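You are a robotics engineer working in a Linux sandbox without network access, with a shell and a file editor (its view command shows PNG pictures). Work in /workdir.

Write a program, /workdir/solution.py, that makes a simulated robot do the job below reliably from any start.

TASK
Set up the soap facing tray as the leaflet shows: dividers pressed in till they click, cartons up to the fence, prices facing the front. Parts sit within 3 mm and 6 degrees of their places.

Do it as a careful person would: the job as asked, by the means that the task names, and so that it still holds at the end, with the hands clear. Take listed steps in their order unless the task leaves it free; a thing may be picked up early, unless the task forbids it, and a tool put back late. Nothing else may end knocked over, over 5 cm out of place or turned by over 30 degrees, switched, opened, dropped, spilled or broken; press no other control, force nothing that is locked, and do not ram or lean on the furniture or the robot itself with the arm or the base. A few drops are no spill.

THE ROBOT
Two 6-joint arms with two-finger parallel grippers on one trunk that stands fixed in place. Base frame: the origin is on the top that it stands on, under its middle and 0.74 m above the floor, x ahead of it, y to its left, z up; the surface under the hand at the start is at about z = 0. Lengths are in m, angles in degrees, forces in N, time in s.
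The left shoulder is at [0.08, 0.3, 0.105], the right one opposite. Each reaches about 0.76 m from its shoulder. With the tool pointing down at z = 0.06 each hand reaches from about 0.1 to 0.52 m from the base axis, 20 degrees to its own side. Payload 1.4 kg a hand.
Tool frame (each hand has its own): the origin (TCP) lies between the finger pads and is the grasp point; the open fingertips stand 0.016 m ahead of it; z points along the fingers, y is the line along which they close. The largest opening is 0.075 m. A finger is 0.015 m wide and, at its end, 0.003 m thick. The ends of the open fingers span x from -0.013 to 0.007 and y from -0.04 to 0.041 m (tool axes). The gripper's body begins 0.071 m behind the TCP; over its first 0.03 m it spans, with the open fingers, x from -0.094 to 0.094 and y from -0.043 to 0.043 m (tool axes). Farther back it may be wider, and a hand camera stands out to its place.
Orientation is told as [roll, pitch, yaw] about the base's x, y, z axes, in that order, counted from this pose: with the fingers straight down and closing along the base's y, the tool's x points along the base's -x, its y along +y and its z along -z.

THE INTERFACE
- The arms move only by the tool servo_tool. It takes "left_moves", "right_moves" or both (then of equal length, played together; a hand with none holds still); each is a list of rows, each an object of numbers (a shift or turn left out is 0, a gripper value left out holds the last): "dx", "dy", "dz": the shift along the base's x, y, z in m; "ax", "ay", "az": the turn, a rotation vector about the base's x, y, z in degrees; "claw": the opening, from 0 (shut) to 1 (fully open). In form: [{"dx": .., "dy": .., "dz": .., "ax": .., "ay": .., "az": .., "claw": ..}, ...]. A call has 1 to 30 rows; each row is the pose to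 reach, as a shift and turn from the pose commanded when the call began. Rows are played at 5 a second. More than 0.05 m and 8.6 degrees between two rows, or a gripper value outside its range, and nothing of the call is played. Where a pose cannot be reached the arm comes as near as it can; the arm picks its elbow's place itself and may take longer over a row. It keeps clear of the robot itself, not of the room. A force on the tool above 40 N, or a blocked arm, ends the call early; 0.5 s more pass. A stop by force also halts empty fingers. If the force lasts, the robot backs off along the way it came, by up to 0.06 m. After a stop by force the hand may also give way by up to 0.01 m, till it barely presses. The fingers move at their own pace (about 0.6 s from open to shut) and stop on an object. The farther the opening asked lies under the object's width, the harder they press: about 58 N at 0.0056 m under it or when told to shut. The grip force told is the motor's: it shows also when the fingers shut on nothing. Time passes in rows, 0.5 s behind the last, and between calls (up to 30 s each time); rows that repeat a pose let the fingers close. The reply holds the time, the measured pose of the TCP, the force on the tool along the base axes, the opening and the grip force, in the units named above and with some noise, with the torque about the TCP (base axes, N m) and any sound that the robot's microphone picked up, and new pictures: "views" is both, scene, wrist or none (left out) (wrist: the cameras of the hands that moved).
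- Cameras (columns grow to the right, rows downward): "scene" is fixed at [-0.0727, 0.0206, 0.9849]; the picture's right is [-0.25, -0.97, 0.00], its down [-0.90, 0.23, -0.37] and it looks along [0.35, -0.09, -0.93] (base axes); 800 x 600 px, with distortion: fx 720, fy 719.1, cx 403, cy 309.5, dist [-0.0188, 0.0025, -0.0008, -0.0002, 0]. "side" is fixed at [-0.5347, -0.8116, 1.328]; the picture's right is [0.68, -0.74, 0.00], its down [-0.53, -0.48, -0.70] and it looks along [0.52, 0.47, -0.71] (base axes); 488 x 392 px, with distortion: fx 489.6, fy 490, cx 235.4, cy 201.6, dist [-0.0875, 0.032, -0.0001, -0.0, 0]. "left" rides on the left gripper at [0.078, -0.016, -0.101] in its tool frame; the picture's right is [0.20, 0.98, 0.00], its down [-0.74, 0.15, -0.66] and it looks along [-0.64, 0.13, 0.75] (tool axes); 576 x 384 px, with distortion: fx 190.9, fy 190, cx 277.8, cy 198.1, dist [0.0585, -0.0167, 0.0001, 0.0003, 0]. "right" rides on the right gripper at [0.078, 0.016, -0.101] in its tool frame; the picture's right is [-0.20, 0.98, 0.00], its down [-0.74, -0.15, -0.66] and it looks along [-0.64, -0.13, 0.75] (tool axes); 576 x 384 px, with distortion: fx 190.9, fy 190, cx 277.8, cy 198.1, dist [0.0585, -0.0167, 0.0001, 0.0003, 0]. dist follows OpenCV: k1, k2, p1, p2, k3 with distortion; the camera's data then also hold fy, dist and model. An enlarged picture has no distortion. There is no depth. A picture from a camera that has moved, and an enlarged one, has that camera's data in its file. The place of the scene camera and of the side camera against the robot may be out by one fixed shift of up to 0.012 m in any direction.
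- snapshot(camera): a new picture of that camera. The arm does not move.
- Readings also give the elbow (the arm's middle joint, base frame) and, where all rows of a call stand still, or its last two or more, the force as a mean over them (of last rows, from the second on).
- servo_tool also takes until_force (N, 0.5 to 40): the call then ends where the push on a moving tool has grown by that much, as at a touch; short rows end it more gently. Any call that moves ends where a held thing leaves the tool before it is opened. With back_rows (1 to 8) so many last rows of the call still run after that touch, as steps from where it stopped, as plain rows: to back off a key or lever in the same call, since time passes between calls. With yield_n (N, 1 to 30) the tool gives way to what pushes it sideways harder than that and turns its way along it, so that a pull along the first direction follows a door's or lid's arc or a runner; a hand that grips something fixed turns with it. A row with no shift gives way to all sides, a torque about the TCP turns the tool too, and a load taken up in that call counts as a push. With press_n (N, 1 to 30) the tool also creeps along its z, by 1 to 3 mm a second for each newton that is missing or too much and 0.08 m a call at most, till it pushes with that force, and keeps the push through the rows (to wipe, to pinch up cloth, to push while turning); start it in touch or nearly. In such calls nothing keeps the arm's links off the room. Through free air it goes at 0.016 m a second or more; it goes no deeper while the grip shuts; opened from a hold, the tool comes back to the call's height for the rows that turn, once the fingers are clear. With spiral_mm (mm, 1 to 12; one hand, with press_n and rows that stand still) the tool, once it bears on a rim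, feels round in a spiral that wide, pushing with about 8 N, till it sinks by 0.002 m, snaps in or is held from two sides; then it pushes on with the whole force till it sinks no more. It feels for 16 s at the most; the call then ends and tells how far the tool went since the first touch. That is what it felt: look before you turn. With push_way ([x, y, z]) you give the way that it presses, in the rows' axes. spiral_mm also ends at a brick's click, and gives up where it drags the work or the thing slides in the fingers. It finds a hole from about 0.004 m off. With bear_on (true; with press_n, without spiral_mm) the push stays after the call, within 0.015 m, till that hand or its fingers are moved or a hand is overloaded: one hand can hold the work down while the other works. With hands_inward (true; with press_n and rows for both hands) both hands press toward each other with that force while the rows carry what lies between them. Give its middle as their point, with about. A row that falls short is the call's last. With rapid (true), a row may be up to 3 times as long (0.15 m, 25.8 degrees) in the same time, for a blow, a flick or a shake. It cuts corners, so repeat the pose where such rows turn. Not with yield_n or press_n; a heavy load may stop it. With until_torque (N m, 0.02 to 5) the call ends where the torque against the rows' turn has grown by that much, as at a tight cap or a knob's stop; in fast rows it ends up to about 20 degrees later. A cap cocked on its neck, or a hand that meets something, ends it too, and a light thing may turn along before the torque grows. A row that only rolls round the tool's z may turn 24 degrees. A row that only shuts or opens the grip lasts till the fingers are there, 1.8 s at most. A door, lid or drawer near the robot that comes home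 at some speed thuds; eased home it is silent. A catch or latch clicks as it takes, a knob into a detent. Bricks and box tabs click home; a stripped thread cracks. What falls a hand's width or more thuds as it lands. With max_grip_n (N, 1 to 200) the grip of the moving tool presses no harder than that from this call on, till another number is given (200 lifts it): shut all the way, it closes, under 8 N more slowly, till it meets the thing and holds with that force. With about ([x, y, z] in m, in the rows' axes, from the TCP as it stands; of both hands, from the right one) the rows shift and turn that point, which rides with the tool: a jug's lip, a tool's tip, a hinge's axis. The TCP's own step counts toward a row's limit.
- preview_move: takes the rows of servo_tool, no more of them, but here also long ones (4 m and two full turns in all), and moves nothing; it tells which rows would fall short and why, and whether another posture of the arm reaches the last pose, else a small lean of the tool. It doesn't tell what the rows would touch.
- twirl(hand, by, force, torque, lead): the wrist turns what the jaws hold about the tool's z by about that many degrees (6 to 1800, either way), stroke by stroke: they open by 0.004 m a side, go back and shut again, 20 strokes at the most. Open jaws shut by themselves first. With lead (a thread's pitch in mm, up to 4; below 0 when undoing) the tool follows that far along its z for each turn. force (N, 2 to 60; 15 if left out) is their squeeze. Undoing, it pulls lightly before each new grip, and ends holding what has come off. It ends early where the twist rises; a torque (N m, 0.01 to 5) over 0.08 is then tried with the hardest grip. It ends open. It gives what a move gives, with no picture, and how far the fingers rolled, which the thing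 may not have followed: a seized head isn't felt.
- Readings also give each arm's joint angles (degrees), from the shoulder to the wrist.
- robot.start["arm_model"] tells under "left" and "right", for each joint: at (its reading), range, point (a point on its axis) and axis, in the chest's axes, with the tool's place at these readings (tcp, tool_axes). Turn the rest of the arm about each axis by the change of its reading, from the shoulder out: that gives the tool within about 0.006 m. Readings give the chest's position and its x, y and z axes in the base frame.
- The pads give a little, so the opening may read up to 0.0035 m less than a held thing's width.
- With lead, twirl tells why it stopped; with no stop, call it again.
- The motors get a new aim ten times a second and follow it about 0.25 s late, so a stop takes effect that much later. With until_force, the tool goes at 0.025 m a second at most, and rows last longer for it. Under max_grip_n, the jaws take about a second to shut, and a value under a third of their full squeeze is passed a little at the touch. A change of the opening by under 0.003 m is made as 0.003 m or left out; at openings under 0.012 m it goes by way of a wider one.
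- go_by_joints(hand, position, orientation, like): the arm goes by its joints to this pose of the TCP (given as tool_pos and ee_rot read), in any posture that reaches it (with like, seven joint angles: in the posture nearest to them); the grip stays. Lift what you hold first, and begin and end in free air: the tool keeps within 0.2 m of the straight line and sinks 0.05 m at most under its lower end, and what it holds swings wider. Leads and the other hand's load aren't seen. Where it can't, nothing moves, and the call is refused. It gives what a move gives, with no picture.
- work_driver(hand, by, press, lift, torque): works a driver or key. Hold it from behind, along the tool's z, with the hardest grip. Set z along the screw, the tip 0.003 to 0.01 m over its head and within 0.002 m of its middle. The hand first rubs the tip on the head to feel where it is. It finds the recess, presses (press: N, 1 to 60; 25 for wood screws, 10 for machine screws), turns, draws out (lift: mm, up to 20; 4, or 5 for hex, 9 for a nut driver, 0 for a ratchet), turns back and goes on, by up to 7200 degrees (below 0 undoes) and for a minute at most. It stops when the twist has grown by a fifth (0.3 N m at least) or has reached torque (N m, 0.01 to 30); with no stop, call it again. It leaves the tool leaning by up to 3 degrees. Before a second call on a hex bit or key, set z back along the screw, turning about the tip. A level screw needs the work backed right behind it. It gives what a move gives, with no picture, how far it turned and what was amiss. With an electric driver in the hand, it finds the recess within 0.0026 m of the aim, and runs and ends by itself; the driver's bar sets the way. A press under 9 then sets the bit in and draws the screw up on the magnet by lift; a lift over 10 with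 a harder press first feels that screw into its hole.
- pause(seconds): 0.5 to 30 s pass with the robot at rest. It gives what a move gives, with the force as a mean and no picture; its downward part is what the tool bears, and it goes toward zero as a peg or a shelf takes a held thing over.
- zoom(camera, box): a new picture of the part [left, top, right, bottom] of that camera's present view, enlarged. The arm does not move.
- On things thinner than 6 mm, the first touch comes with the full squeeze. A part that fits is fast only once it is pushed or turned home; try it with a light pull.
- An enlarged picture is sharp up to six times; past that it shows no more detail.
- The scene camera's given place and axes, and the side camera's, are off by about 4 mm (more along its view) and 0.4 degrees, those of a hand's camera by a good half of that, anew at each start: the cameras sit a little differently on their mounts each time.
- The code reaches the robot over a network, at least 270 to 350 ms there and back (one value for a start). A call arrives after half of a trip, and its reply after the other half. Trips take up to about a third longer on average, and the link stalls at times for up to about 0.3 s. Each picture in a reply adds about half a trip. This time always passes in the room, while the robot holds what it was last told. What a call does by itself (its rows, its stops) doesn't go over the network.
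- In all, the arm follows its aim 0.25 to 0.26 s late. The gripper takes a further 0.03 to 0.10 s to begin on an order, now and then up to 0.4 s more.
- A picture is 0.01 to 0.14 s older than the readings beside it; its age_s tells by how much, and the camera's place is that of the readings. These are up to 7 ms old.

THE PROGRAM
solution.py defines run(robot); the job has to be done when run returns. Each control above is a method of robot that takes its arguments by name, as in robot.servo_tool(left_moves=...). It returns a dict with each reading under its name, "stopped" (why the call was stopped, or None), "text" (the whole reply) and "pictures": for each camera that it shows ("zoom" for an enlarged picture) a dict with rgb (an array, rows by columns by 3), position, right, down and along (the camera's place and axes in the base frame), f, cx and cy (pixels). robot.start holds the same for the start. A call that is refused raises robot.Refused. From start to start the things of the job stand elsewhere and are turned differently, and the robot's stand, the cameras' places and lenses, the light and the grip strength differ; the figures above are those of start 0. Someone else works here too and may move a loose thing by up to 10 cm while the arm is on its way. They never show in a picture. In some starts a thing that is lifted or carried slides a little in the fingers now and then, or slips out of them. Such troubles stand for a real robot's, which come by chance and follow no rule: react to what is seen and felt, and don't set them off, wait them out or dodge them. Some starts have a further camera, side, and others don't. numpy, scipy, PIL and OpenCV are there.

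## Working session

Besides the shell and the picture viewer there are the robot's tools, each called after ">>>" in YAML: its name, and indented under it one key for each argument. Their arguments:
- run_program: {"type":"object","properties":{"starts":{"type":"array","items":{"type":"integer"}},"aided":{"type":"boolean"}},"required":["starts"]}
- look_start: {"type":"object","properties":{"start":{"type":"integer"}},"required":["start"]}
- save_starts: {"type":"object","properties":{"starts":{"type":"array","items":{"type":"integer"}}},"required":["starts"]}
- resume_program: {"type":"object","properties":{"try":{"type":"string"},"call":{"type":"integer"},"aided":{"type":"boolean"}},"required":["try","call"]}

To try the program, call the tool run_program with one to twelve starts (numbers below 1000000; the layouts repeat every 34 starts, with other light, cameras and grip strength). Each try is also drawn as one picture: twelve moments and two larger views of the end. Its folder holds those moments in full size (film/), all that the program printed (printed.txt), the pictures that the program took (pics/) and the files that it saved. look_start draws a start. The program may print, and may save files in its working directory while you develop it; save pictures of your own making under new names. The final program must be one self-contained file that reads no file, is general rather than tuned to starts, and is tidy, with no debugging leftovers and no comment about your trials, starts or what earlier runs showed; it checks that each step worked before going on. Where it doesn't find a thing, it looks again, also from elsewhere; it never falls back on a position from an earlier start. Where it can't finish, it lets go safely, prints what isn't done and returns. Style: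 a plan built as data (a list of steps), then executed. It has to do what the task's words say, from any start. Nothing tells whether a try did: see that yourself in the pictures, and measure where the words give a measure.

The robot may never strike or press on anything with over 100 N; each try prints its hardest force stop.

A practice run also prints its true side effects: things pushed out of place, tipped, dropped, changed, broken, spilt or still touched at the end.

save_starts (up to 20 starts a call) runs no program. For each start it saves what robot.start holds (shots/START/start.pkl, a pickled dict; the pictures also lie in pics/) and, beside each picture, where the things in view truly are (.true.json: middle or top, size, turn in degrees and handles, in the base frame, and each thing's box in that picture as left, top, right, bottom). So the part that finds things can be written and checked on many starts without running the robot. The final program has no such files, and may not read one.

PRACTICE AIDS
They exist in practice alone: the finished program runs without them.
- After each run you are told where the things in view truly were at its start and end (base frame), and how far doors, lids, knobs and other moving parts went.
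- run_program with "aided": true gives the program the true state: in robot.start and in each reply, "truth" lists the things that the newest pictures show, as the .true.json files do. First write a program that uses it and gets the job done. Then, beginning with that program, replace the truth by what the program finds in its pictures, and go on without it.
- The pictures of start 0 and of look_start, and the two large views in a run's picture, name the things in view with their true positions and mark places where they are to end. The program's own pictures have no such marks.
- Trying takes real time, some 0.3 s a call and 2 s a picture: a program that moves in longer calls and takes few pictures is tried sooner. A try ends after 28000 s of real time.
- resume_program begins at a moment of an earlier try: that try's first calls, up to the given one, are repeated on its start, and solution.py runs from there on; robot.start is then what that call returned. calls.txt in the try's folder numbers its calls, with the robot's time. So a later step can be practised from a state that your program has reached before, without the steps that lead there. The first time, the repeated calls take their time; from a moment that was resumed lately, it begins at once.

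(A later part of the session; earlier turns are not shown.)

```bash
cd /workdir && grep -n "seated" runs/031_start77/trace.txt | tail -16 | cut -c1-170; grep -E "=====|RESULT|TROUBLE|route" runs/031_start77/trace.txt | tail -28 | cut -c1-170
```

```text
1054:[879]    seated yellow carton 0.63 0.2 [0.  0.  0.8]  true [ 70.7 -29.2  50. ] tilt 0 est-true [-0.2  0.7  0. ]
1090:[914]    seated tray 0.82 0.2 [ 0.   0.  -0.1] 
1092:[915]    seated stand 0.95 0.2 [-0.   0.   0.4] 
1095:[915]    seated fence 0.92 0.2 [-0.  -0.1  0.1]  true [  0.2 -50.2  28. ] tilt 0 est-true [ 0.4  0.8 -0.5]
1096:[915]    seated sled 0.89 0.2 [0.  0.1 0.7]  true [ -0.2 -22.1  37. ] tilt 0 est-true [-0.3  0.5 -0. ]
1097:[915]    seated sled 0.91 0.2 [0. 0. 5.]  true [-70.4 -21.9  37. ] tilt 0 est-true [ 0.3  0.1 -0. ]
1098:[915]    seated pink carton 0.6 0.2 [ 0. -0. -0.]  true [-69.4   2.2  50. ] tilt 0 est-true [-0.3  0.4 -0. ]
1099:[915]    seated pink carton 0.86 0.2 [ 0.  -0.   0.1]  true [-68.8 -28.8  50. ] tilt 0 est-true [-0.7  0.9 -0. ]
1100:[915]    seated pink ticket 0.93 0.2 [-0.  -0.  -0.5]  true [-69.1 -49.9  40. ] tilt 0 est-true [ 0.1  0.6 -0. ]
1101:[915]    seated green carton 0.88 0.2 [-0.  -0.1 -1.8]  true [  1.5 -30.   50. ] tilt 0 est-true [-0.2  1.  -0. ]
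1102:[915]    seated green ticket None 0.2 [-0.2  0.3  9.9]  true [  1.2 -51.1  40. ] tilt 0 est-true [-0.5  1.6 -0. ]
1103:[915]    seated yellow carton 0.41 0.2 [-0.7  0.6  2.6]  true [70.   2.8 50. ] tilt 0 est-true [-0.1  1.   0. ]
1104:[915]    seated yellow ticket None 0.2 [ 0.4 -0.1 -2.1]  true [ 70.4 -50.3  40. ] tilt 0 est-true [-0.6  1.4 -0. ]
1105:[915]    seated sled 0.91 0.2 [-0.  -0.1  0.2]  true [ 70.2 -23.3  37. ] tilt 0 est-true [ 0.1  0.6 -0. ]
1106:[915]    seated green carton 0.61 0.2 [0.  0.2 2. ]  true [-0.2  3.  50. ] tilt 0 est-true [-0.4  0.5  0. ]
1107:[915]    seated yellow carton 0.75 0.2 [  0.3  -0.7 -12.3]  true [ 70.7 -29.2  50. ] tilt 0 est-true [0.5 1.  0. ]
[610] RESULT pink carton False [ 0.1 -0.7 -0.  -0.   0.  -2.5]
[615] ===== ('green carton', (0, -27.6, 50)) 1 987
[615] route 0.6 green carton [ 0.378 -0.306  0.036] [('right', [[1.0, 0.0, 0.0], [0.0, -0.34, -0.94], [0.0, 0.0, 0.03]])] last  
[623] TROUBLE the right arm was stopped: stopped in row 7 (right hand): the held thing left the tool; the commanded pose is now the measured one
[632] ===== ('green carton', (0, -27.6, 50)) 2 1008
[632] route 0.6 green carton [ 0.389 -0.2    0.036] [('right', [[1.0, 0.0, 0.0], [0.0, -0.34, -0.94], [0.0, 0.0, 0.03]])] last  
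[662] RESULT green carton False [ 0.4 -0.5  0.  -0.   0.  -1.2]
[667] ===== ('green carton', (0, -27.6, 50)) 3 1049
[667] route 0.7 green carton [ 0.357 -0.013  0.05 ] [('right', [[0.0, 1.0, 0.0], [0.34, 0.0, -0.94], [-0.0, 0.0, 0.03]])] last in place 
[694] RESULT green carton False [ 0.3  0.4  0.   0.  -0.   1.6]
[699] ===== ('yellow carton', (70, -27.6, 50)) 1 1089
[699] route 0.5 yellow carton [ 0.287 -0.221  0.036] [('right', [[1.0, 0.0, 0.0], [0.0, -0.17, -0.98], [0.0, 0.0, 0.03]])] last  
[707] TROUBLE the right arm was stopped: stopped in row 7 (right hand): the held thing left the tool; the commanded pose is now the measured one
[716] ===== ('yellow carton', (70, -27.6, 50)) 2 1110
[716] route 0.6 yellow carton [ 0.289 -0.223  0.036] [('right', [[-0.0, -1.0, -0.0], [-0.17, 0.0, -0.98], [0.0, 0.0, 0.03]])] last  
[747] RESULT yellow carton False [ 0.2 -0.6 -0.   0.  -0.  -9. ]
[752] ===== ('pink carton', (-70, 3.8, 50)) 1 1155
[752] route 2.7 pink carton [ 0.563 -0.14   0.036] [('right', [[1.0, 0.0, 0.0], [0.0, -0.64, -0.77], [0.0, 0.0, 0.03]])] last  
[797] RESULT pink carton False [ 0.8 -0.6  0.   0.  -0.   9.2]
[802] ===== ('green carton', (0, 3.8, 50)) 1 1216
[802] route 2.0 green carton [ 0.381 -0.305  0.036] [('right', [[-1.0, -0.0, -0.0], [0.0, 0.5, -0.87], [0.0, -0.0, 0.03]])] last  
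[848] RESULT green carton False [-1.7  0.3  0.   0.  -0.  -2.6]
[853] ===== ('green carton', (0, 3.8, 50)) 2 1276
[853] route 1.3 green carton [ 0.389 -0.015  0.05 ] [('right', [[-1.0, -0.0, -0.0], [0.0, 0.34, -0.94], [0.0, -0.0, 0.03]])] last in place 
[874] RESULT green carton False [-0.1  0.4  0.   0.  -0.  -5.7]
[879] ===== ('yellow carton', (70, 3.8, 50)) 1 1305
[879] route 0.9 yellow carton [ 0.588 -0.275  0.036] [('right', [[1.0, 0.0, 0.0], [0.0, -0.5, -0.87], [0.0, 0.0, 0.03]])] last  
[910] RESULT yellow carton False [-0.5 -0.8  0.  -0.   0.  -2.5]
```

```bash
cd /workdir && cat src/f_world.py
```

```text
# ---------------------------------------------------------------- where everything is

def resting(name, *turns):
    """Poses on the table, one for each of the given turns."""
    return [moved(T, -Z * apply(T, SHAPES[name].corners)[:, 2].min()) for T in turns]


def flat_freedom(things, shift_by, turn_by, lift=0.0, tilt=0.0):
    return Freedom(things, frame(None, things[0].place), (shift_by, shift_by, lift, tilt, tilt, turn_by))


def joined(*parts):
    return Shape([Solid(apply(pose, s.corners) / MM, s.paint) for name, pose in parts for s in SHAPES[name].solids])


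UPRIGHT, ON_BACK, ON_FACE = np.eye(4), turn(X, -np.pi / 2), turn(X, np.pi / 2)
HALF_TURNS = [turn(axis, np.pi) for axis in (Z, X, Y)]
SIX_SIDES = [UPRIGHT, ON_BACK, ON_FACE, turn(Y, -np.pi / 2), turn(Y, np.pi / 2), HALF_TURNS[1]]

# What comes as one: its name, the paint to look for, that paint's area from above, and its members.
GROUPS = [
    ("tray", "plate", 0.03, [("tray", UPRIGHT)]),
    ("stand", "red", 0.002, [("stand", UPRIGHT), ("fence", shift(0, 0, 0.0225))]),
    ("rack", "wood", 0.015, [("rack", UPRIGHT)] + [("divider", shift(x * MM, 0, 0.033)) for x in RACK_SLOTS]),
    ("rail", "wood", 0.006, [("rail", UPRIGHT)])]

# The parts by paint: name, how many, and how they lie if they come loose.
LOOSE = {
    "blue": [("sled", 3, [UPRIGHT])], "white": [("divider", 4, [])], "red": [("fence", 1, [])],
    **{paint: [(f"{paint} carton", 2, [UPRIGHT]), (f"{paint} ticket", 1, [ON_BACK])] for paint in LANES}}
# The slots that take a part: the holder, and the part's middle there (mm).
SLOTS = {"divider": [("tray", (x, 3.4, 33)) for x in SOCKETS] + [("rack", (x, 0, 33)) for x in RACK_SLOTS],
         "fence": [("stand", (0, 0, 22.5))]}
# The turns after which a part has nearly the same outline, but is another way round.
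MISTAKABLE = {"divider": HALF_TURNS[1:2], "fence": [], "carton": HALF_TURNS[1:2], "sled": [], "ticket": HALF_TURNS}
ASTRAY_DOUBT = np.array([3 * MM] * 3 + [5 * DEG] * 3)
TURN_DOUBT = {"tray": 0.02, "stand": 0.02, "rail": 0.02, "rack": 0.03, "fence": 0.03, "sled": 0.05, "divider": 0.05}


def empty_slots(name, things):
    """The poses that a part can have in empty slots, each with its holder."""
    slots = [(holder.pose @ shift(*np.array(at) * MM), holder) for owner, at in SLOTS.get(name, ()) for holder in things if holder.name == owner]
    return [(pose, holder) for pose, holder in slots if all(norm(t.place - pose[:3, 3]) > 0.015 for t in things if t.name == name)]


def paint_share(camera, around, thing):
    """The share of the thing's upper faces that shows in its paint, of what should show."""
    paint, view = thing.shape.solids[0].paint, camera.close_up(thing.corners)
    uv = view.project(thing.corners)[0]
    uv = pixel_grid(uv.min(0), uv.max(0), 2)
    _, owner, paints, normal = cast(view, [thing] + around, uv)
    uv = uv[(owner == 0) & (paints == PAINT_NUMBER[paint]) & (normal[:, 2] > 0.7) & view.inside(uv)]
    return (Survey.classify(tone(view.colours(uv))[None] - camera.table)[paint] > 0.4).mean() if len(uv) > 20 else 0.7


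def print_vote(view, around, ticket):
    """How well the face that a ticket turns to the camera agrees with its pose, from -1.5 to 1.5.

    Only the label has print, and the heavy print of the price lies in its lower half."""
    front = unit(ticket.place - view.pose[:3, 3]) @ ticket.pose[:3, 1]
    spots = np.mgrid[-13.5:14:1.5, :1, -6:6.1:1].transpose(1, 2, 3, 0)[:, 0] * MM - 5.3 * MM * np.sign(front) * Y
    uv = view.project(apply(ticket.pose, spots))[0]
    seen = (cast(view, [ticket] + around, uv.reshape(-1, 2))[1] == 0).reshape(uv.shape[:2]) & view.inside(uv)
    seen, bright = seen & seen[:, ::-1], tone(view.colours(uv))[..., 0]
    if abs(front) < 0.25 or (seen[1:] & seen[:-1]).mean() < 0.25:
        return 0.0
    printed = np.clip((np.abs(np.diff(bright, axis=0))[seen[1:] & seen[:-1]].mean() - 0.055) / 0.035, -1, 1)
    upright = np.tanh((bright - bright[:, ::-1])[:, 6:][seen[:, 6:]].mean() / 0.12)
    return printed + 0.5 * upright if front > 0 else -printed


def end_shift(view, around, fence, side, reach):
    """How far along the fence one of its ends lies from its place: where the outline best parts red from the rest.

    None if the view does not show that end clearly."""
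    steps = side * np.linspace(-reach, reach, 61)
    bars = [Thing("fence", fence.pose @ shift(d, 0, 0)) for d in steps]
    span = view.project(corners_of([bars[0], bars[-1]])[np.tile(fence.shape.corners[:, 0] * side > 0, 2)])[0]
    uv = pixel_grid(span.min(0), span.max(0), np.sqrt(norm(np.ptp(span, axis=0))) / 12)
    uv = uv[view.inside(uv) & (cast(view, bars[-1:], uv)[1] == 0) & (cast(view, bars[:1], uv)[1] < 0)]
    depth, owner, paint, _ = cast(view, around, uv)
    hidden = np.isin(owner, [k for k, t in enumerate(around) if t.name in ("hand", "arm")])
    covered = np.array([cast(view, [bar], uv)[0] < depth for bar in bars])
    used = covered[-1] & ~hidden & (paint != PAINT_NUMBER["red"])
    if used.sum() < 100 or hidden.mean() > 0.2:
        return None
    covered, red = covered[:, used], view.colours(uv[used]) @ (1, -1, 0)
    count = covered.sum(1)
    likeness = covered @ (red - red.mean()) / np.sqrt(np.maximum(count * (len(red) - count), 1)) / max(red.std(), 12)
    trace('   end', side, round(likeness.max(), 2), round(steps[likeness.argmax()] * 1000, 1), used.sum())  #DBG
    return steps[likeness.argmax()] if likeness.max() > 0.7 else None


def align_ends(view, around, fence, reach=9 * MM):
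    """Slides the fence along to where its ends show, which its long edges cannot tell. Tells whether an end showed."""
    shifts = [d for side in SIDES if (d := end_shift(view, around, fence, side, reach)) is not None]
    if shifts:
        fence.pose = fence.pose @ shift(np.mean(shifts), 0, 0)
    return bool(shifts)


def best_fit(view, around, part, spread):
    """Fits a part, free to shift and turn, in each way round that it might be mistaken for. Earlier pictures keep their vote.

    Gives the share of its edges that show."""
    results = []
    for flip in [UPRIGHT] + MISTAKABLE[part.kind]:
        trial = Thing(part.name, part.pose @ flip)
        for scale in (1, 0.4):
            fit = Fit([view], around + [trial], [trial], [Freedom([trial], shift(*apply(trial.pose, trial.shape.middle)), scale * spread)], 6)
        share = fit.share(trial) * min(1.0, fit.count.get(trial, 0) / 60) + 0.02 + 0.03 * (trial.pose[2, 2] > 0.9)
        vote = share + part.lead * (flip is UPRIGHT) + (0.18 * print_vote(view, around, trial) if part.kind == "ticket" else 0)
        results.append((vote, len(results), share, trial.pose))
    trace('   flips', part.name, round(part.lead, 2), np.round([r[2] for r in results], 2), np.round([r[0] for r in results], 2))  #DBG
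    vote, k, share, part.pose = max(results)
    part.lead = min(0.2, vote - max((other[0] for other in results if other[1] != k), default=0))
    return share


class World:
    """The things on the table, as the cameras show them."""

    def __init__(self):
        self.things, self.groups, self.suspects = [], {group[0]: group for group in GROUPS}, set()
        self.fast, self.unseen, self.forgotten, self.backdrop = [], [], [], {}

    def named(self, name):
        return [t for t in self.things if t.name == name]

    def riders(self, holder):
        """The parts that stand in a tray, rack or stand."""
        def stands_in(part):
            local = apply(inv(holder.pose), part.place)
            return (np.abs(local[:2]) < holder.shape.hi[:2]).all() and local[2] < 0.056

        return [t for t in self.things if holder.name in self.groups and t.name not in (*self.groups, "leaflet") and stands_in(t)]

    def seated(self):
        return [t for tray in self.named("tray") for t in self.riders(tray)]

    def is_fast(self, thing):
        """Whether this is a divider in a socket that has clicked."""
        return thing.kind == "divider" and any(norm((tray.pose @ seat)[:3, 3] - thing.place) < 0.01 for tray in self.named("tray") for seat in self.fast)

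    def forget(self, thing):
        """Gives up the place of a thing. A holder will be looked for with what stood in it."""
        lost = [thing] + self.riders(thing)
        if thing.name in self.groups:
            self.groups[thing.name] = *self.groups[thing.name][:3], [(t.name, inv(thing.pose) @ t.pose) for t in lost]
        self.things, self.forgotten = [t for t in self.things if t not in lost], self.forgotten + lost

    def review(self, camera, view, blockers, held):
        """Checks each thing against a view, and forgets those that are gone.

        What is on the tray, and what seems to have moved, is looked at closely."""
        seated = [t for t in self.seated() if t not in held and not self.is_fast(t)]
        close = {*self.suspects, *seated, *(self.named("tray") if seated else ())}
        self.unseen = []
        for thing in sorted(self.things, key=lambda t: t.name not in self.groups):
            if thing not in self.things or thing in held or thing.name == "leaflet" or self.is_fast(thing):
                continue
            if thing in close or not self.is_steady(view, thing, blockers):
                thing.doubt = max(0.4 * MM if thing in seated else 1.6 * MM, thing.astray * 2 * MM)
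                if not self.is_there(camera, thing, blockers):
                    trace('FORGET', thing.name)  #DBG
                    self.forget(thing)
                    self.unseen += [thing] * (thing in seated and not thing.astray)
        self.suspects = set()

    def is_there(self, camera, thing, blockers, bare=0.42):
        """Fits a thing, with what stands in it, near its known place.

        The farther off it is found, the better its edges have to fit; and much better if its paint does not show."""
        group = {t: t.pose for t in [thing] + self.riders(thing)}
        around = [t for t in self.things if t is not thing] + blockers
        bare = 0.65 if thing.kind != "sled" and not thing.astray and thing in self.seated() else bare
        for doubt in (1, 3):
            share = self.inspect(camera, list(group), blockers, doubt)
            least = 0.2 if thing.name in self.groups else np.interp(paint_share(camera, around, thing), (0.6, 0.8), (bare, 0.2))
            trace('   inspect' if thing in self.suspects or doubt > 1 else '   seated', thing.name, share and round(share, 2), round(least, 2), np.round(gap(group[thing], thing.pose)[[0, 1, 5]] * 1000, 1), seat_error(self, thing))  #DBG
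            if share is not None and share > max(least, min(0.57, 0.2 + 40 * norm(thing.place - group[thing][:3, 3]))):
                return True
            for t, pose in group.items():
                t.pose = pose
            if share is None:
                return True
        return False

    def is_steady(self, view, thing, blockers):
        """Whether a view shows the thing at its place, or at least nothing against that."""
        fit = Fit([view], self.things + blockers, [thing], [flat_freedom([thing], 0.0015, 0.015)], pitch=2.5)
        fit.undo()
        trace('   review', thing.name, round(fit.share(thing), 2), fit.count.get(thing, 0), np.round(fit.freedoms[0].change[:2] * 1000, 1)) if not fit.share(thing) > 0.5 else 0  #DBG
        return fit.count.get(thing, 0) < 25 or (fit.share(thing) > 0.45 and norm(fit.freedoms[0].change[:2]) < 0.003)

    def is_complete(self):
        return all(self.named(name) for name in (*self.groups, "leaflet")) and all(paint in self.backdrop and not self.missing(paint) for paint in LOOSE)

    def inspect(self, camera, things, blockers, doubt=1.0):
        """Fits things that move as one to an enlarged picture; gives the share of their edges that it shows, or None if they are hidden."""
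        view, first = camera.close_up(corners_of(things)), things[0]
        around = [t for t in self.things if t not in things] + blockers
        fit = Fit([view], around + things, things, [flat_freedom(things, 0.003 * doubt, TURN_DOUBT.get(first.kind, 0.1))], round(8 * doubt))
        if first.kind == "fence" and not align_ends(view, around, first) and align_ends(view, around, first, 0.1):
            align_ends(view, around, first)
        if first.kind == "ticket" and first.pose[2, 1] < -0.7:
            first.pose = max((first.pose, first.pose @ HALF_TURNS[2]), key=lambda pose: print_vote(view, around, Thing(first.name, pose)))
        return fit.share(*things) if sum(fit.count.values()) >= 30 else None

    def find_leaflet(self, survey, blockers):
        """Finds the leaflet, which faces the robot, by its coloured drawings and then by its outline, in light or in shade."""
        shape, stack = joined(("leaflet", UPRIGHT)), survey.evidence(1.0)
        shape.middle = np.array([0.106, 0.016, 0.033])
        found = [survey.match(shape, "green", [UPRIGHT], seed, stack, np.arange(-93, -86, 3) * DEG, 0.02)
                 for seed in survey.seeds("green", 0.0005, 14)]
        pose, agree = max(found, key=lambda f: f[1], default=(None, 0))
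        if agree > 0.3:
            sheets = [Thing("sheet", pose, sheet) for sheet in SHEETS]
            scores = [Fit([survey.view], self.things + blockers + [t], [t], [flat_freedom([t], 0.008, 0.04)], 8).score for t in sheets]
            trace('leaflet', round(agree, 2), np.round(scores))  #DBG
            self.things.append(Thing("leaflet", sheets[np.argmax(scores)].pose))
            survey.claim(self.things[-1])

    def find_group(self, camera, survey, blockers, name, paint, area, members):
        shape, stack, found = joined(*members), survey.evidence(1.0), []
        for seed in survey.seeds(paint, area, 6):
            pose, agree = survey.match(shape, paint, [UPRIGHT], seed, stack, np.arange(-np.pi, 0, 6 * DEG))
            for flip in ((0, np.pi) if name == "tray" else (0,)) if agree > 0.15 else ():
                things = [Thing(n, pose @ turn(Z, flip) @ T) for n, T in members]
                fit = Fit([survey.view], self.things + things + blockers, things, [flat_freedom(things, 0.005, 0.04)], 8)
                found.append((agree + 0.7 * max(fit.share(t) for t in things[:2]), len(found), agree, things))
        found = sorted(found, reverse=True)[:3]
        found = [(agree + (self.inspect(camera, things, blockers) or 0), k, agree, things)
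                 for score, k, agree, things in found if score > max(0.4, found[0][0] - 0.3)]
        trace(name, np.round([f[0] for f in found], 2))  #DBG
        SCORES.append((name, sorted([f[0] for f in found])[::-1][:1]))  #DBG
        if found and max(found)[0] > (0.55 if name == "rail" else 0.7):
            self.things += max(found)[3]
            for thing in max(found)[3]:
                survey.claim(thing)

    def find_loose(self, camera, survey, blockers, paint):
        """Adds the best match of a missing part that lies on the table as usual; tells whether there was one."""
        stack, found = survey.evidence(0.6), []
        for seed in survey.seeds(paint, 0.001, 8):
            for name, usual in self.missing(paint):
                for rest in resting(name, *usual):
                    for half in (0, np.pi) if name == "sled" else (0,):
                        turns = half + np.arange(0, np.pi, 12 * DEG)
                        pose, agree = survey.match(SHAPES[name], paint, [rest], seed, stack, turns)
                        if agree > 0.15:
                            thing = Thing(name, pose)
                            fit = Fit([survey.view], self.things + [thing] + blockers, [thing], [flat_freedom([thing], 0.003, 0.1)], 6)
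                            found.append((agree + 0.7 * fit.share(thing), len(found), agree, thing))
        found = sorted(found, reverse=True)[:4]
        trace(paint, [(f[3].kind, round(f[0], 2)) for f in found])  #DBG
        found = [(0.6 * agree + (self.inspect(camera, [thing], blockers) or 0), k, agree, thing)
                 for score, k, agree, thing in found if score > max(0.4, found[0][0] - 0.3)]
        trace('   ', [(f[3].kind, round(f[0], 2), round(f[2], 2)) for f in found])  #DBG
        if not found or max(found)[0] < 0.75:
            return False
        SCORES.append((max(found)[3].name, [max(found)[0]]))  #DBG
        self.things.append(max(found)[3])
        survey.claim(self.things[-1])
        return True

    def distrust(self, part):
        """How much less a match counts for each time that such a part was wrongly taken to be there."""
        return 0.07 * sum(t.astray and t.name == part.name and norm(t.place - part.place) < 0.025 for t in self.forgotten)

    def find_slotted(self, camera, blockers, name):
        """Adds a missing part if it has fallen into a slot; tells whether it has."""
        for pose, holder in empty_slots(name, self.things):
            part = Thing(name, pose)
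            share = best_fit(camera.close_up(holder.corners), self.things + blockers, part, 0.6 * ASTRAY_DOUBT)
            trace('slot', holder.name, round(share, 2), np.round(gap(pose, part.pose) * 1000, 1))  #DBG
            if share - self.distrust(part) > 0.68 and norm(part.place - pose[:3, 3]) < 0.012:
                part.astray = True
                self.things.append(part)
                return True
        return False

    def find_astray(self, camera, survey, blockers, paint):
        """Adds a missing part that lies anyhow, if a patch of its paint turns out to be one; tells whether one did.

        The part has to cover paint that no known thing explains."""
        view, around, relief = survey.view, self.things + blockers, Relief(self.things)
        seen, against = survey.unexplained(paint, around)
        if camera.name == "scene":
            seen = seen * (1 - self.backdrop.get(paint, 0))
        seen, size = np.clip((seen - 0.2) / 0.65, 0, 1), 0.001 * view.f / view.pose[2, 3]
        if paint in LANES:
            near = cv2.dilate(cv2.GaussianBlur(seen, (0, 0), 2 * size), np.ones((int(40 * size) | 1,) * 2, np.uint8))
            seen = np.minimum(seen + near * survey.unexplained("white", around)[0], 1)
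            seen = cv2.morphologyEx(seen, cv2.MORPH_CLOSE, np.ones((int(12 * size) | 1,) * 2, np.uint8))

        def worth(part):
            share = best_fit(camera.close_up(part.corners, 6), around, part, ASTRAY_DOUBT)
            covered = seen[outline(view, part)]
            return share - self.distrust(part) - 2 * max(0, 0.35 - covered.sum() / max(covered.size, 1))

        dense = cv2.GaussianBlur(seen, (0, 0), (12 if paint in LANES else 25) * size)
        for _ in range(5):
            _, peak, _, seed = cv2.minMaxLoc(dense)
            cv2.circle(dense, seed, int(60 * size), 0, -1)
            found = sorted(((score / size ** 2, Thing(name, pose)) for name, _ in self.missing(paint) if peak > 0.06
                            for score, pose in likely_poses(view, seen - against, relief, name, seed)), key=lambda f: -f[0])
            fits = [(worth(part) + 0.3 * (score / found[0][0] - 1), k, part)
                    for k, (score, part) in enumerate(found[:10]) if score > max(130, 0.55 * found[0][0])]
            trace('astray', paint, seed, round(peak, 2), [round(f[0]) for f in found[:4]], [(round(float(f[0]), 2), f[2].kind, np.round(f[2].place * 1000).tolist(), np.round(f[2].pose[2, :3], 1).tolist()) for f in sorted(fits, reverse=True)[:3]])  #DBG
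            if fits and max(fits)[0] > 0.52:
                part = max(fits)[2]
                relief.settle(part, view.pose[:3, 3])
                part.astray, part.doubt = True, 3 * MM
                self.things.append(part)
                survey.claim(part)
                return True
        return False

    def missing(self, paint):
        return [(name, usual) for name, count, usual in LOOSE[paint] if len(self.named(name)) < count]

    def restore(self, test):
        """Takes back parts that could not be made out in the tray, if they have not turned up elsewhere and pass a test."""
        for part in self.unseen:
            wanted = part not in self.things and any(name == part.name for paint in LOOSE for name, _ in self.missing(paint))
            room = clearances(apply(part.pose, part_skin(part.name)), [t for t in self.things if t.astray], 0.01).min()
            if wanted and room > -4 * MM and test(part):
                trace('RESTORE', part.name)  #DBG
                self.things.append(part)

    def search(self, camera, view, blockers):
        """Looks in a camera's view for whatever has no known place."""
        survey = Survey(view, blockers + self.things + self.unseen)
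        camera.table = survey.table
        if not self.named("leaflet"):
            self.find_leaflet(survey, blockers)
        for group in self.groups.values():
            if not self.named(group[0]):
                self.find_group(camera, survey, blockers, *group)
        for paint in (paint for paint in LOOSE if paint not in self.backdrop or camera.name != "scene"):
            while self.missing(paint) and self.find_loose(camera, survey, blockers, paint):
                pass
        for name in (name for paint in LOOSE for name, _ in self.missing(paint) if all(part.name != name for part in self.unseen)):
            self.find_slotted(camera, blockers, name)
        for paint in sorted(LOOSE, key=lambda paint: sum(part.name in dict(self.missing(paint)) for part in self.unseen) >= len(self.missing(paint))):
            while self.missing(paint) and self.find_astray(camera, survey, blockers, paint):
                self.restore(lambda part: self.is_there(camera, part, blockers))
        self.restore(lambda part: self.is_there(camera, part, blockers, 0.25))
        self.restore(lambda part: True)
        return survey

    def note_backdrop(self, survey):
        """What shows of a paint when all its parts have first been found is no part of the kit."""
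        for paint in (paint for paint in LOOSE if paint not in self.backdrop and not self.missing(paint)):
            self.backdrop[paint] = cv2.dilate(survey.maps[paint] * survey.open, np.ones((3, 3), np.uint8)).clip(0, 1)
```

```bash
cd /workdir && cat src/a_geom.py src/b_models.py src/d_kin.py src/h_room.py
```

```text
from collections import Counter, namedtuple
from functools import cached_property, lru_cache
from itertools import combinations, product

import cv2
import numpy as np
from scipy.spatial import ConvexHull
from scipy.spatial.transform import Rotation

MM = 1e-3
DEG = np.pi / 180
X, Y, Z = np.eye(3)


# ---------------------------------------------------------------- frames

def unit(v):
    return v / np.maximum(np.linalg.norm(v, axis=-1, keepdims=True), 1e-12)


def cross(a, b):
    return a[..., [1, 2, 0]] * b[..., [2, 0, 1]] - a[..., [2, 0, 1]] * b[..., [1, 2, 0]]


def rot(v):
    return cv2.Rodrigues(np.asarray(v, float))[0]


def rotvec(R):
    return Rotation.from_matrix(R).as_rotvec()


def frame(R=None, p=(0, 0, 0)):
    T = np.eye(4)
    T[:3, 3] = p
    if R is not None:
        T[:3, :3] = R
    return T


def shift(x, y, z):
    return frame(None, (x, y, z))


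def turn(axis, angle):
    return frame(rot(axis * angle))


def inv(T):
    return frame(T[:3, :3].T, -T[:3, :3].T @ T[:3, 3])


def apply(T, P):
    return np.asarray(P) @ T[:3, :3].T + T[:3, 3]


def moved(T, d):
    """T shifted by d[:3] and turned about its own origin by d[3:], in the outer axes."""
    d = np.asarray(d, float)
    return frame(rot(d[3:]) @ T[:3, :3] if len(d) > 3 else T[:3, :3], T[:3, 3] + d[:3])


def lifted(T, heights):
    """Poses raised by each of the heights, which become the last axis before the matrix."""
    return T[..., None, :, :] + np.multiply.outer(heights, shift(0, 0, 1) - np.eye(4))


def gap(A, B):
    """The shift and turn that take A to B."""
    return np.r_[B[:3, 3] - A[:3, 3], rotvec(B[:3, :3] @ A[:3, :3].T)]


def heading(v):
    return np.arctan2(v[1], v[0])


def wrap(a):
    return (a + np.pi) % (2 * np.pi) - np.pi


def norm(v):
    return float(np.linalg.norm(v))


def tone(rgb):
    """Brightness and two chroma values, on a log scale: steps in them hardly depend on the light."""
    return np.log(np.asarray(rgb, np.float32) + 18) @ np.array(
        [[0.33, 1.1, 0.55], [0.34, -1.1, 0.55], [0.33, 0.0, -1.1]], np.float32)


# ---------------------------------------------------------------- shapes

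class Solid:
    """A convex piece of a thing, from its corners in mm."""

    def __init__(self, corners, paint, sharp=True):
        corners = np.asarray(corners, float) * MM
        hull = ConvexHull(corners)
        planes = []
        for e in hull.equations:
            if not any(np.abs(e - p).max() < 1e-6 for p in planes):
                planes.append(e)
        self.planes = np.array(planes)
        self.corners = corners[hull.vertices]
        self.paint = paint
        self.sharp = sharp
        on = np.abs(self.corners @ self.planes[:, :3].T + self.planes[:, 3]) < 1e-7
        self.edges = [(i, j) for i in range(len(on)) for j in range(i) if (on[i] & on[j]).sum() >= 2]


def box(x0, x1, y0, y1, z0, z1, paint, sharp=True):
    return Solid([(x, y, z) for x in (x0, x1) for y in (y0, y1) for z in (z0, z1)], paint, sharp)


def prism(profile, axis, lo, hi, paint):
    return Solid([np.insert(np.array(p, float), axis, t) for p in profile for t in (lo, hi)], paint)


class Shape:
    """A thing as a union of convex pieces, with points strung along their edges."""

    def __init__(self, solids, spacing=1.5 * MM):
        self.solids = solids
        self.corners = np.vstack([s.corners for s in solids])
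        self.lo, self.hi = self.corners.min(0), self.corners.max(0)
        self.middle = np.mean([s.corners.mean(0) for s in solids if s.paint != "unknown"] or [self.lo], 0)
        points, ways = [], []
        for s in solids:
            for i, j in s.edges:
                a, b = s.corners[i], s.corners[j]
                n = int(norm(b - a) / spacing)
                if s.sharp and n:
                    points.append(a + (np.arange(n)[:, None] + 0.5) / n * (b - a))
                    ways.append(np.tile(unit(b - a), (n, 1)))
        self.points = np.vstack(points) if points else np.zeros((0, 3))
        self.ways = np.vstack(ways) if points else np.zeros((0, 3))
        self.lines = np.repeat(np.arange(len(points)), [len(p) for p in points])


class Thing:
    """A shape somewhere, with the doubt about its place.

    It is `astray` if it may lie any way up, or lean; `lead` tells how clearly it has shown which way round it is."""

    def __init__(self, name, pose, shape=None):
        self.name, self.pose, self.shape, self.doubt = name, pose, shape or SHAPES[name], 1.6 * MM
        self.astray, self.lead = False, 0.02

    @property
    def place(self):
        return self.pose[:3, 3]

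    @property
    def kind(self):
        return self.name.split()[-1]

    @property
    def corners(self):
        return apply(self.pose, self.shape.corners)


def corners_of(things):
    return np.vstack([t.corners for t in things])

# ---------------------------------------------------------------- the kit (mm)

# Each paint's tone against the table's: on a level face, and on an upright one.
PAINTS = {
    "table": ((0, 0, 0), (0, 0, 0)), "unknown": ((0, 0, 0), (0, 0, 0)), "finger": ((-1.3, -0.05, -0.2), (-1.3, -0.05, -0.2)),
    "plate": ((-0.01, -0.11, -0.26), (-0.6, -0.07, -0.17)), "black": ((-0.32, -0.1, -0.25), (-1.35, -0.09, -0.25)),
    "wood": ((-0.02, 0.1, 0.13), (-0.75, 0.22, 0.43)), "red": ((-0.06, 0.54, 0.15), (-1.0, 0.86, 0.5)),
    "blue": ((-0.12, -0.45, -0.79), (-0.77, -0.43, -0.91)), "white": ((0.41, -0.04, -0.15), (-0.05, 0.0, -0.04)),
    "pink": ((0.31, 0.13, -0.13), (-0.23, 0.31, 0.03)), "green": ((0.18, -0.27, -0.06), (-0.35, -0.26, 0.16)),
    "sheet": ((0, -0.06, -0.2), (0, -0.06, -0.2)),
    "yellow": ((0.25, 0.01, 0.22), (-0.32, 0.12, 0.76)), "label": ((0.41, -0.05, -0.16), (0.0, 0.0, -0.04))}
PAINT_NUMBER = {name: k for k, name in enumerate(PAINTS)}
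PAINT_TONE = np.array(list(PAINTS.values()))

LANES = {"pink": -70, "green": 0, "yellow": 70}
SOCKETS = (-105, -35, 35, 105)
FENCE_Y = -49.4
SIDES = (-1, 1)


def rounded(half, z0, z1, r):
    """The outline of a plate with round upper corners."""
    arc = np.linspace(0, np.pi / 2, 5)
    return [(s * (half - r + r * np.cos(t)), z1 - r + r * np.sin(t)) for s in SIDES for t in arc] + [(-half, z0), (half, z0)]


def cheek(middle, side, top):
    """The section of one wall of a slot, with its lead-in."""
    return [(middle + side * a, z) for a, z in ((2.4, 10), (2.4, top - 1.9), (3.85, top), (6.4, top), (6.4, 10))]


def tray_shape():
    solids = [box(-124.6, 124.6, -61.7, 67.1, 0, 10, "plate"), box(-122.9, 122.9, -67.2, -61.7, 2.2, 9.6, "red"),
              box(-111.85, 111.85, 51.05, 60.3, 10, 24.1, "black")]
    solids += [box(x + s * 13.9, x + s * 20.65, -43.4, 51.05, 10, 14.05, "black") for x in LANES.values() for s in SIDES]
    for x in SOCKETS:
        solids += [prism(cheek(x, s, 24.1), 1, *span, "black") for s in SIDES for span in ((32.75, 51.05), (-43.9, -27.4))]
        solids.append(box(x - 6.4, x + 6.4, -46.4, -44.2, 10, 22.05, "black"))
    for s in SIDES:
        solids += [prism(cheek(FENCE_Y, t, 31.9), 0, s * 112.45, s * 120.55, "black") for t in SIDES]
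        end_wall = [(s * x, z) for x, z in ((120.55, 10), (120.55, 29.4), (122, 31.9), (124.6, 31.9), (124.6, 10))]
        solids.append(prism(end_wall, 1, FENCE_Y - 6.4, FENCE_Y + 6.4, "black"))
        solids.append(box(s * 112.45, s * 120.55, FENCE_Y - 2.4, FENCE_Y + 2.4, 10, 15, "black"))
    return Shape(solids)


def ticket_shape(paint):
    legs = [prism([(s * y, z) for y, z in ((2.3, 0), (5.2, 0), (5.2, -14.7), (3.5, -14.7), (2.3, -12.5))], 0, -24.1, 24.1, paint)
            for s in SIDES]
    return Shape([box(-24.1, 24.1, -5.2, 5.2, 0, 14.85, paint), box(-20.25, 20.25, -5.4, -5.2, -10.2, 9, "label")] + legs)


def carton_shape(paint):
    """A box with a white band and a wave on its broad faces, and a bar code low on its narrow ones."""
    def band(z0, z1, ink):
        return box(-24.9, 24.9, -15.05, 15.05, z0, z1, ink, ink != "unknown")

    return Shape([box(-25, 25, -15, 15, -36, 36, paint), band(-9.1, 14.6, "label"), band(-20.7, -18.1, "label"), band(-18.1, -13.1, "unknown"),
                  box(-25.05, 25.05, -12.25, 12.25, -15.5, -13.3, "label"), box(-25.05, 25.05, -14, 14, -34.5, -15.5, "unknown", False)])


def leaflet_shape():
    """The leaning sheet on its foot, with the coloured blocks of its lowest drawings."""
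    def patch(x0, x1, h0, h1, paint, proud):
        return prism([(h * 0.44 + d, h * 0.9) for h in (h0, h1) for d in (-proud, 2)], 0, x0, x1, paint)

    solids = [prism([(0, 0), (130, 266), (210, 0)], 0, -218, 218, "unknown"), patch(47, 166, 56, 73, "black", 0.5)]
    for k, paint in enumerate(("red", "green", "yellow")):
        solids.append(patch(62 + 33 * k, 84 + 33 * k, 22, 52, paint, 0.5))
        solids.append(patch(-142 + 30 * k, -120 + 30 * k, 50 - 8 * k, 72 - 8 * k, paint, 0.5))
    return Shape(solids)


RACK_SLOTS = (-60, -20, 20, 60)
SHEETS = [Shape([prism([(0, 0), (130, 266), (131, 266), (1, 0)], 0, -218, 218, paint)]) for paint in ("white", "sheet", "plate")]
SHAPES = {
    "tray": tray_shape(), "leaflet": leaflet_shape(),
    "rack": Shape([box(-80, 80, -55, 55, 0, 10, "wood")]
                  + [box(x + s * 3, x + s * 9.5, -43, 43, 10, 24, "wood") for x in RACK_SLOTS for s in SIDES]),
    "stand": Shape([box(-70, 70, -20, 20, 0, 10, "wood")] + [box(-58, 58, s * 3.1, s * 9.8, 10, 18, "wood") for s in SIDES]),
    "rail": Shape([box(-114.6, 114.6, -19.9, 19.9, 0, 10, "wood"), box(-110, 110, -2.2, 2.2, 10, 29.6, "wood")]),
    "divider": Shape([prism(rounded(45.7, -23, 23, 14), 0, -2, 2, "white")]),
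    "fence": Shape([prism(rounded(120, -12.1, 12.1, 3), 1, -2, 2, "red")]),
    "sled": Shape([box(-13, 13, -56.9, 57.3, -27, -24.3, "blue"), box(-13, 13, -56.9, -54.3, -24.3, -16.5, "blue"),
                   box(-13, 13, 52.4, 57.3, -24.3, -18.8, "blue"), prism(rounded(20.7, -18.8, 26.8, 7), 1, 52.4, 57.3, "blue")]),
    **{f"{paint} ticket": ticket_shape(paint) for paint in LANES},
    **{f"{paint} carton": carton_shape(paint) for paint in LANES}}


def finger_solids(side, opening, bulk):
    """Three slabs, from the tip up. With bulk 1 they enclose the finger, with 0 they follow its outline."""
    levels = ((16, 5.5, -6, 0, 2.85, 3), (-8, 6.3, -24.7 - 5 * bulk, 0.05, 6.2, 7.5),
              (-32, 8, -45.7 - 8 * bulk, 2.3, 14, 17), (-50, 8, -73 - 22 * bulk, 3, 21.6, 32))
    rings = [[(x, side * (opening / 2 / MM + y), z) for x, outer in ((front, 1), (back, 0.8 + 0.2 * bulk))
              for y in (inner, inner + outer * ((thick if bulk else thin) - inner))]
             for z, front, back, inner, thin, thick in levels]
    return [Solid(rings[k] + rings[k + 1], "finger") for k in range(3)]


def body_solids(camera_y, opening):
    """The gripper's body, its wrist, and the camera on its stalk."""
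    wide = max(50, opening / 2 / MM + 33)
    ring = [(-46 + 44 * np.cos(t), 44 * np.sin(t)) for t in np.arange(8) * np.pi / 4]
    stalk = [(x, y + s * 11, z + t * 13) for x, y, z in ((-20, 0, -128), (70, camera_y, -113)) for s in SIDES for t in SIDES]
    return [box(-95, 7, -wide, wide, -90, -52, "unknown", False), prism(ring, 2, -215, -90, "unknown"),
            box(62, 95, camera_y - 17, camera_y + 17, -124, -88, "unknown"), Solid(stalk, "unknown")]


@lru_cache(maxsize=None)
def hand_shape(sign, opening_mm):
    opening = opening_mm * MM
    return Shape([s for side in SIDES for s in finger_solids(side, opening, 1)] + body_solids(-16 * sign, opening))

# ---------------------------------------------------------------- arm geometry

TOOL_DOWN = np.diag([-1.0, 1.0, -1.0])


def signed_angle(a, b, axis):
    return np.arctan2(cross(a, b) @ axis, b @ a - (a @ axis) * (b @ axis))


def turns(axis, angles):
    """Rotation matrices about one axis."""
    K, angles = cross(np.eye(3), axis), np.asarray(angles)[..., None, None]
    return np.eye(3) + np.sin(angles) * K + (1 - np.cos(angles)) * (K @ K)


class Chain:
    """An arm's joints: a turntable, three parallel pitch joints, and a wrist of two crossing joints."""

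    def __init__(self, start, side):
        model = start["arm_model"][side]
        chest = frame(np.array(start["chest axes"], float).T, start["chest position"])
        self.used = [k for k, (lo, hi) in enumerate(model["range"]) if hi > lo]
        self.at = np.array(model["at"])[self.used] * DEG
        self.lo, self.hi = np.array(model["range"])[self.used].T * DEG
        self.points = apply(chest, np.array(model["point"])[self.used])
        self.axes = unit(np.array(model["axis"])[self.used] @ chest[:3, :3].T)
        u, _, vt = np.linalg.svd(np.array(model["tool_axes"], float).T)
        self.tool = chest @ frame(u @ vt, model["tcp"])
        self.ahead = unit(cross(self.axes[1], Z))
        wrist = self.points[5] + self.axes[5] * ((self.points[4] - self.points[5]) @ self.axes[5])
        self.wrist = apply(inv(self.tool), wrist)
        self.flat = [complex((p - self.points[0]) @ self.ahead, p[2]) for p in (*self.points[1:4], wrist)]
        straight = self.at[2] + np.angle((self.flat[2] - self.flat[1]) / (self.flat[1] - self.flat[0]))
        self.least, self.most = self.lo.copy(), self.hi.copy()
        self.least[2], self.least[4], self.most[4] = straight + 10 * DEG, 15 * DEG, 165 * DEG

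    def forward(self, q):
        """The tool's pose, and a point and the axis of each joint; for one posture or many."""
        q = np.asarray(q)
        R, p, points, axes = np.broadcast_to(np.eye(3), q.shape[:-1] + (3, 3)), np.zeros(q.shape[:-1] + (3,)), [], []
        for k, (point, axis) in enumerate(zip(self.points, self.axes)):
            points.append(R @ point + p)
            axes.append(R @ axis)
            R = R @ turns(axis, q[..., k] - self.at[k])
            p = points[-1] - R @ point
        T = np.zeros(q.shape[:-1] + (4, 4))
        T[..., :3, :3], T[..., :3, 3], T[..., 3, 3] = R, p, 1
        return T @ self.tool, np.stack(points, -2), np.stack(axes, -2)

    def pose(self, q):
        return self.forward(q)[0]

    def jacobian(self, q):
        T, points, axes = self.forward(q)
        return np.c_[cross(axes, T[:3, 3] - points), axes].T

    def solve(self, T):
        """The joint angles for tool poses, with the elbow up. Out of reach, the arm is straight."""
        wrist = T[..., :3, :3] @ self.wrist + T[..., :3, 3] - self.points[0] * (1, 1, 0)
        swing = wrap(np.arctan2(wrist[..., 1], wrist[..., 0]) - heading(self.ahead))
        R = turns(Z, -swing) @ T[..., :3, :3]
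        side, z0 = self.axes[1], self.tool[:3, 2]
        pitch = signed_angle(z0, R[..., 2], side)
        shoulder, elbow, knuckle, centre = self.flat
        reach = np.hypot(wrist[..., 0], wrist[..., 1]) + 1j * wrist[..., 2] + (knuckle - centre) * np.exp(-1j * pitch) - shoulder
        a, b, d = abs(elbow - shoulder), abs(knuckle - elbow), np.abs(reach)
        upper = a * reach / d * np.exp(1j * np.arccos(np.clip((a * a + d * d - b * b) / (2 * a * d), -1, 1)))
        first, second = -np.angle(upper / (elbow - shoulder)), -np.angle((reach - upper) / (knuckle - elbow))
        R = turns(side, -pitch) @ R
        lean = signed_angle(z0, R[..., 2], self.axes[4])
        roll = signed_angle(self.tool[:3, 0], (turns(self.axes[4], -lean) @ R)[..., 0], self.axes[5])
        q = self.at + np.stack([swing * self.axes[0, 2], first, second - first, pitch - second, lean, roll], -1)
        middle = (self.lo + self.hi) / 2
        return middle + wrap(q - middle)

    def margin(self, q):
        """How far the nearest joint is from the end of its useful range."""
        return np.minimum(q - self.least, self.most - q).min(-1)


def link_solid(a, b, radius):
    """An eight-sided bar from a to b."""
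    along = unit(b - a)
    side = unit(cross(along, Z + 0.01 * X))
    ring = [radius * (np.cos(t) * side + np.sin(t) * cross(along, side)) for t in np.arange(8) * np.pi / 4]
    return Solid([(p + r) / MM for p in (a - 0.7 * radius * along, b + 0.7 * radius * along) for r in ring], "unknown", False)


def arm_shape(chain, q):
    """The arm's links, from its foot to its wrist, in the base frame."""
    _, points, _ = chain.forward(q)
    bends = [points[0] * (1, 1, 0), *points[1:4]]
    return Shape([link_solid(a, b, r) for a, b, r in zip(bends, bends[1:], (0.06, 0.055, 0.055))])

# ---------------------------------------------------------------- room to move

def skin(solids, spacing):
    """Points all over the solids' faces, their corners among them."""
    points = []
    for s in solids:
        for triangle in s.corners[ConvexHull(s.corners).simplices]:
            n = int(2 * np.linalg.norm(triangle - np.roll(triangle, 1, 0), axis=1).max() / spacing) + 1
            points.append(np.array([(i, j, n - i - j) for i in range(n + 1) for j in range(n + 1 - i)]) @ triangle / n)
    points = np.vstack(points)
    return np.vstack([s.corners for s in solids] + [points[np.unique(np.floor(points / spacing), axis=0, return_index=True)[1]]])


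@lru_cache(maxsize=None)
def hand_skin(sign, opening_mm):
    """Points on the hand, and the room that each needs: the farther from the fingertips, the more."""
    solids = hand_shape(sign, opening_mm).solids
    points = np.vstack([skin(solids[k:6:3], s * MM) for k, s in enumerate((4.5, 8, 12))] + [skin(solids[6:], 22 * MM)])
    return points, 0.05 * np.hypot(points[:, 0], points[:, 2] - 0.016) - 0.3 * MM


@lru_cache(maxsize=None)
def part_skin(name):
    return skin(SHAPES[name].solids, 9 * MM)


def clearances(points, things, limit):
    """How far each point is from the nearest thing (somewhat less off its corners), up to the limit."""
    flat = points.reshape(-1, 3)
    x, y, z = np.ascontiguousarray(flat.T)
    nearest, lo, hi = np.full(len(flat), limit), np.array([x.min(), y.min(), z.min()]), np.array([x.max(), y.max(), z.max()])
    for thing in things:
        corners = thing.corners
        a, b = corners.min(0) - limit, corners.max(0) + limit
        if (a > hi).any() or (b < lo).any():
            continue
        near = np.flatnonzero((z < b[2]) & (x > a[0]) & (x < b[0]) & (y > a[1]) & (y < b[1]))
        local = np.ascontiguousarray(apply(inv(thing.pose), flat[near]).T)
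        for s in thing.shape.solids if len(near) else ():
            a, b = s.corners.min(0) - limit, s.corners.max(0) + limit
            some = np.flatnonzero((local[0] > a[0]) & (local[0] < b[0]) & (local[1] > a[1]) & (local[1] < b[1]) & (local[2] < b[2]))
            away = (s.planes[:, :3] @ local[:, some] + s.planes[:, 3:]).max(0)
            nearest[near[some]] = np.minimum(nearest[near[some]], away)
    return nearest.reshape(points.shape[:-1])


def placed(poses, points):
    """The points at each of the poses."""
    return points @ poses[..., :3, :3].swapaxes(-1, -2) + poses[..., None, :3, 3]


def slack(poses, points, need, things, limit=0.02, table=True):
    """For each pose: the least room that the points have beyond their need."""
    if not poses.size:
        return np.zeros(poses.shape[:-2])
    points = placed(poses, points)
    room = clearances(points, things, limit + need.max())
    return np.minimum(((np.minimum(room, points[..., 2] + 6 * MM - np.minimum(5 * need, 6 * MM).clip(0)) if table else room) - need).min(-1), limit)


def own_room(arm, q, points):
    """For each posture: how much farther the hand's points are from its own shoulder and upper arm than the robot insists on."""
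    tool, joints, _ = arm.chain.forward(q)
    points, shoulder = placed(tool, points), joints[..., 1, None, :]
    rooms = []
    for end, least in ((shoulder * (1, 1, 0), 0.048), (joints[..., 2, None, :], 0.037)):
        link = end - shoulder
        along = (((points - shoulder) * link).sum(-1, keepdims=True) / (link ** 2).sum(-1, keepdims=True)).clip(0, 1)
        rooms.append(np.linalg.norm(points - shoulder - along * link, axis=-1).min(-1) - least)
    return np.minimum(*rooms)


FIXTURES = [Thing("fixtures", np.eye(4), Shape([s])) for s in (
    link_solid(0.01 * Z, Z, 0.055), box(770, 900, -900, 900, 0, 600, "unknown"),
    *(link_solid(np.array([0.06, y, 0]), np.array([0.06, y, 0.11]), 0.052) for y in (-0.3, 0.3)))]


class Mover:
    """Finds ways through free air for one hand, with its load, among things."""

    HIGH, WIDE = 0.105, 0.015
    RANDOM = np.random.default_rng(0)

    def __init__(self, arm, things, opening, load=None, grip=None):
        self.arm, self.things = arm, things + FIXTURES
        self.points, self.need = hand_skin(arm.sign, round(opening / MM))
        self.bulk = self.points[self.points[:, 2] < -0.04]
        if load:
            held = apply(grip, part_skin(load.name))
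            self.points, self.need = np.vstack([self.points, held]), np.r_[self.need, np.full(len(held), 2 * MM)]
        self.tall = [t for t in things if t.name in ("leaflet", "hand", "arm")] + FIXTURES[:2]

    def room(self, q):
        """The least room that the hand, its load and the forearm have at each posture."""
        _, joints, _ = self.arm.chain.forward(q)
        forearm = joints[:, 2, None] + np.linspace(0.3, 1, 5)[:, None] * (joints[:, 3] - joints[:, 2])[:, None]
        hand = slack(self.arm.offset.pose(q), self.points, self.need, self.things, self.WIDE)
        return np.min([hand, clearances(forearm, self.tall, 0.08).min(1) - 0.055, own_room(self.arm, q, self.bulk) + 0.006], axis=0)

    def is_clear(self, *postures, spare=1.5 * MM):
        """Whether the way by these postures is free. Near its ends it may be as narrow as they are."""
        path = [postures[0]]
        for q in postures[1:]:
            path += list(np.linspace(path[-1], q, 3 + int(np.abs(q - path[-1]).max() / (3 * DEG)))[1:])
        path = np.array(path)
        along = np.r_[0, np.cumsum(np.linalg.norm(np.diff(self.arm.chain.pose(path)[:, :3, 3], axis=0), axis=1))]
        ends = self.room(path[[0, -1]]) - spare
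        wanted = np.minimum((ends + 0.1 * (np.c_[along, along[-1] - along] - 0.02).clip(0)).min(1), 0.8 * self.WIDE - spare)
        return all((self.room(path[k::4]) >= wanted[k::4]).all() for k in (2, 0, 1, 3) if k < len(path))

    def raised(self, q, spare=1.5 * MM):
        """A posture over this one that is high enough to travel from, and has a free way to it; or None."""
        T = self.arm.offset.pose(q)
        out = unit((T[:3, 3] - self.arm.chain.points[0]) * (1, 1, 0))
        options = sorted((lean / 12 + abs(back) / 0.025, lean, back) for lean in range(0, 61, 6) for back in (0, 0.025, 0.05, 0.1, -0.04))
        poses = np.array([moved(T, np.r_[-back * out, cross(out, Z) * lean * DEG]) for _, lean, back in options])
        poses[:, 2, 3] += np.maximum(self.HIGH - placed(poses, self.points)[..., 2].min(1), 0)
        postures, margin = self.arm.joints(poses)
        fair = postures[margin > 2 * DEG][:12]
        return next((p for p, room in zip(fair, self.room(fair)) if room > 0.008 and self.is_clear(q, p, spare=spare)), None) if len(fair) else None

    def way_out(self, q):
        """Of the postures near a tight place, the highest and roomiest one that has a way no narrower than the place itself."""
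        T = self.arm.offset.pose(q)
        poses = np.array([moved(T, d + (0, 0, 0.03, 0, 0, 0)) for d in self.RANDOM.normal(size=(150, 6)) * np.repeat((0.025, 0.12), 3)])
        postures, margin = self.arm.joints(poses)
        worth = placed(poses, self.points)[..., 2].min(1).clip(max=self.HIGH) + 5 * self.room(postures) - (margin < 2 * DEG)
        least = min(self.room(q[None])[0], 4 * MM) - MM
        for p in postures[np.argsort(-worth)[:(worth > -0.5).sum() // 2]]:
            if self.room(np.linspace(q, p, 12)).min() > least:
                return p
        raise Trouble(f"the {self.arm.side} hand finds no way up")

    def way(self, start, end):
        """Postures that lead from one high posture to another."""
        spread = np.array([0.15, 0.3, 0.25, 0.3, 0.25, 0.4]) * np.linspace(0.3, 1.6, 90)[:, None]
        for spare in (1.5 * MM, 5 * MM):
            if self.is_clear(start, end, spare=spare):
                return [end]
            for shares in ((0.5,), (0.15, 0.85)):
                vias = start + np.multiply.outer(shares, end - start)[None] + (spread * (self.RANDOM.normal(size=(90, 6)) - (0, 0.7, 0, 0, 0, 0)))[:, None]
                vias = np.clip(vias, self.arm.chain.least + 0.05, self.arm.chain.most - 0.05)
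                for via in vias[self.room(vias.reshape(-1, 6)).reshape(90, -1).min(1) >= self.WIDE - spare]:
                    if self.is_clear(start, *via, end, spare=spare):
                        return [*via, end]
        raise Trouble(f"the {self.arm.side} arm finds no free way")
```

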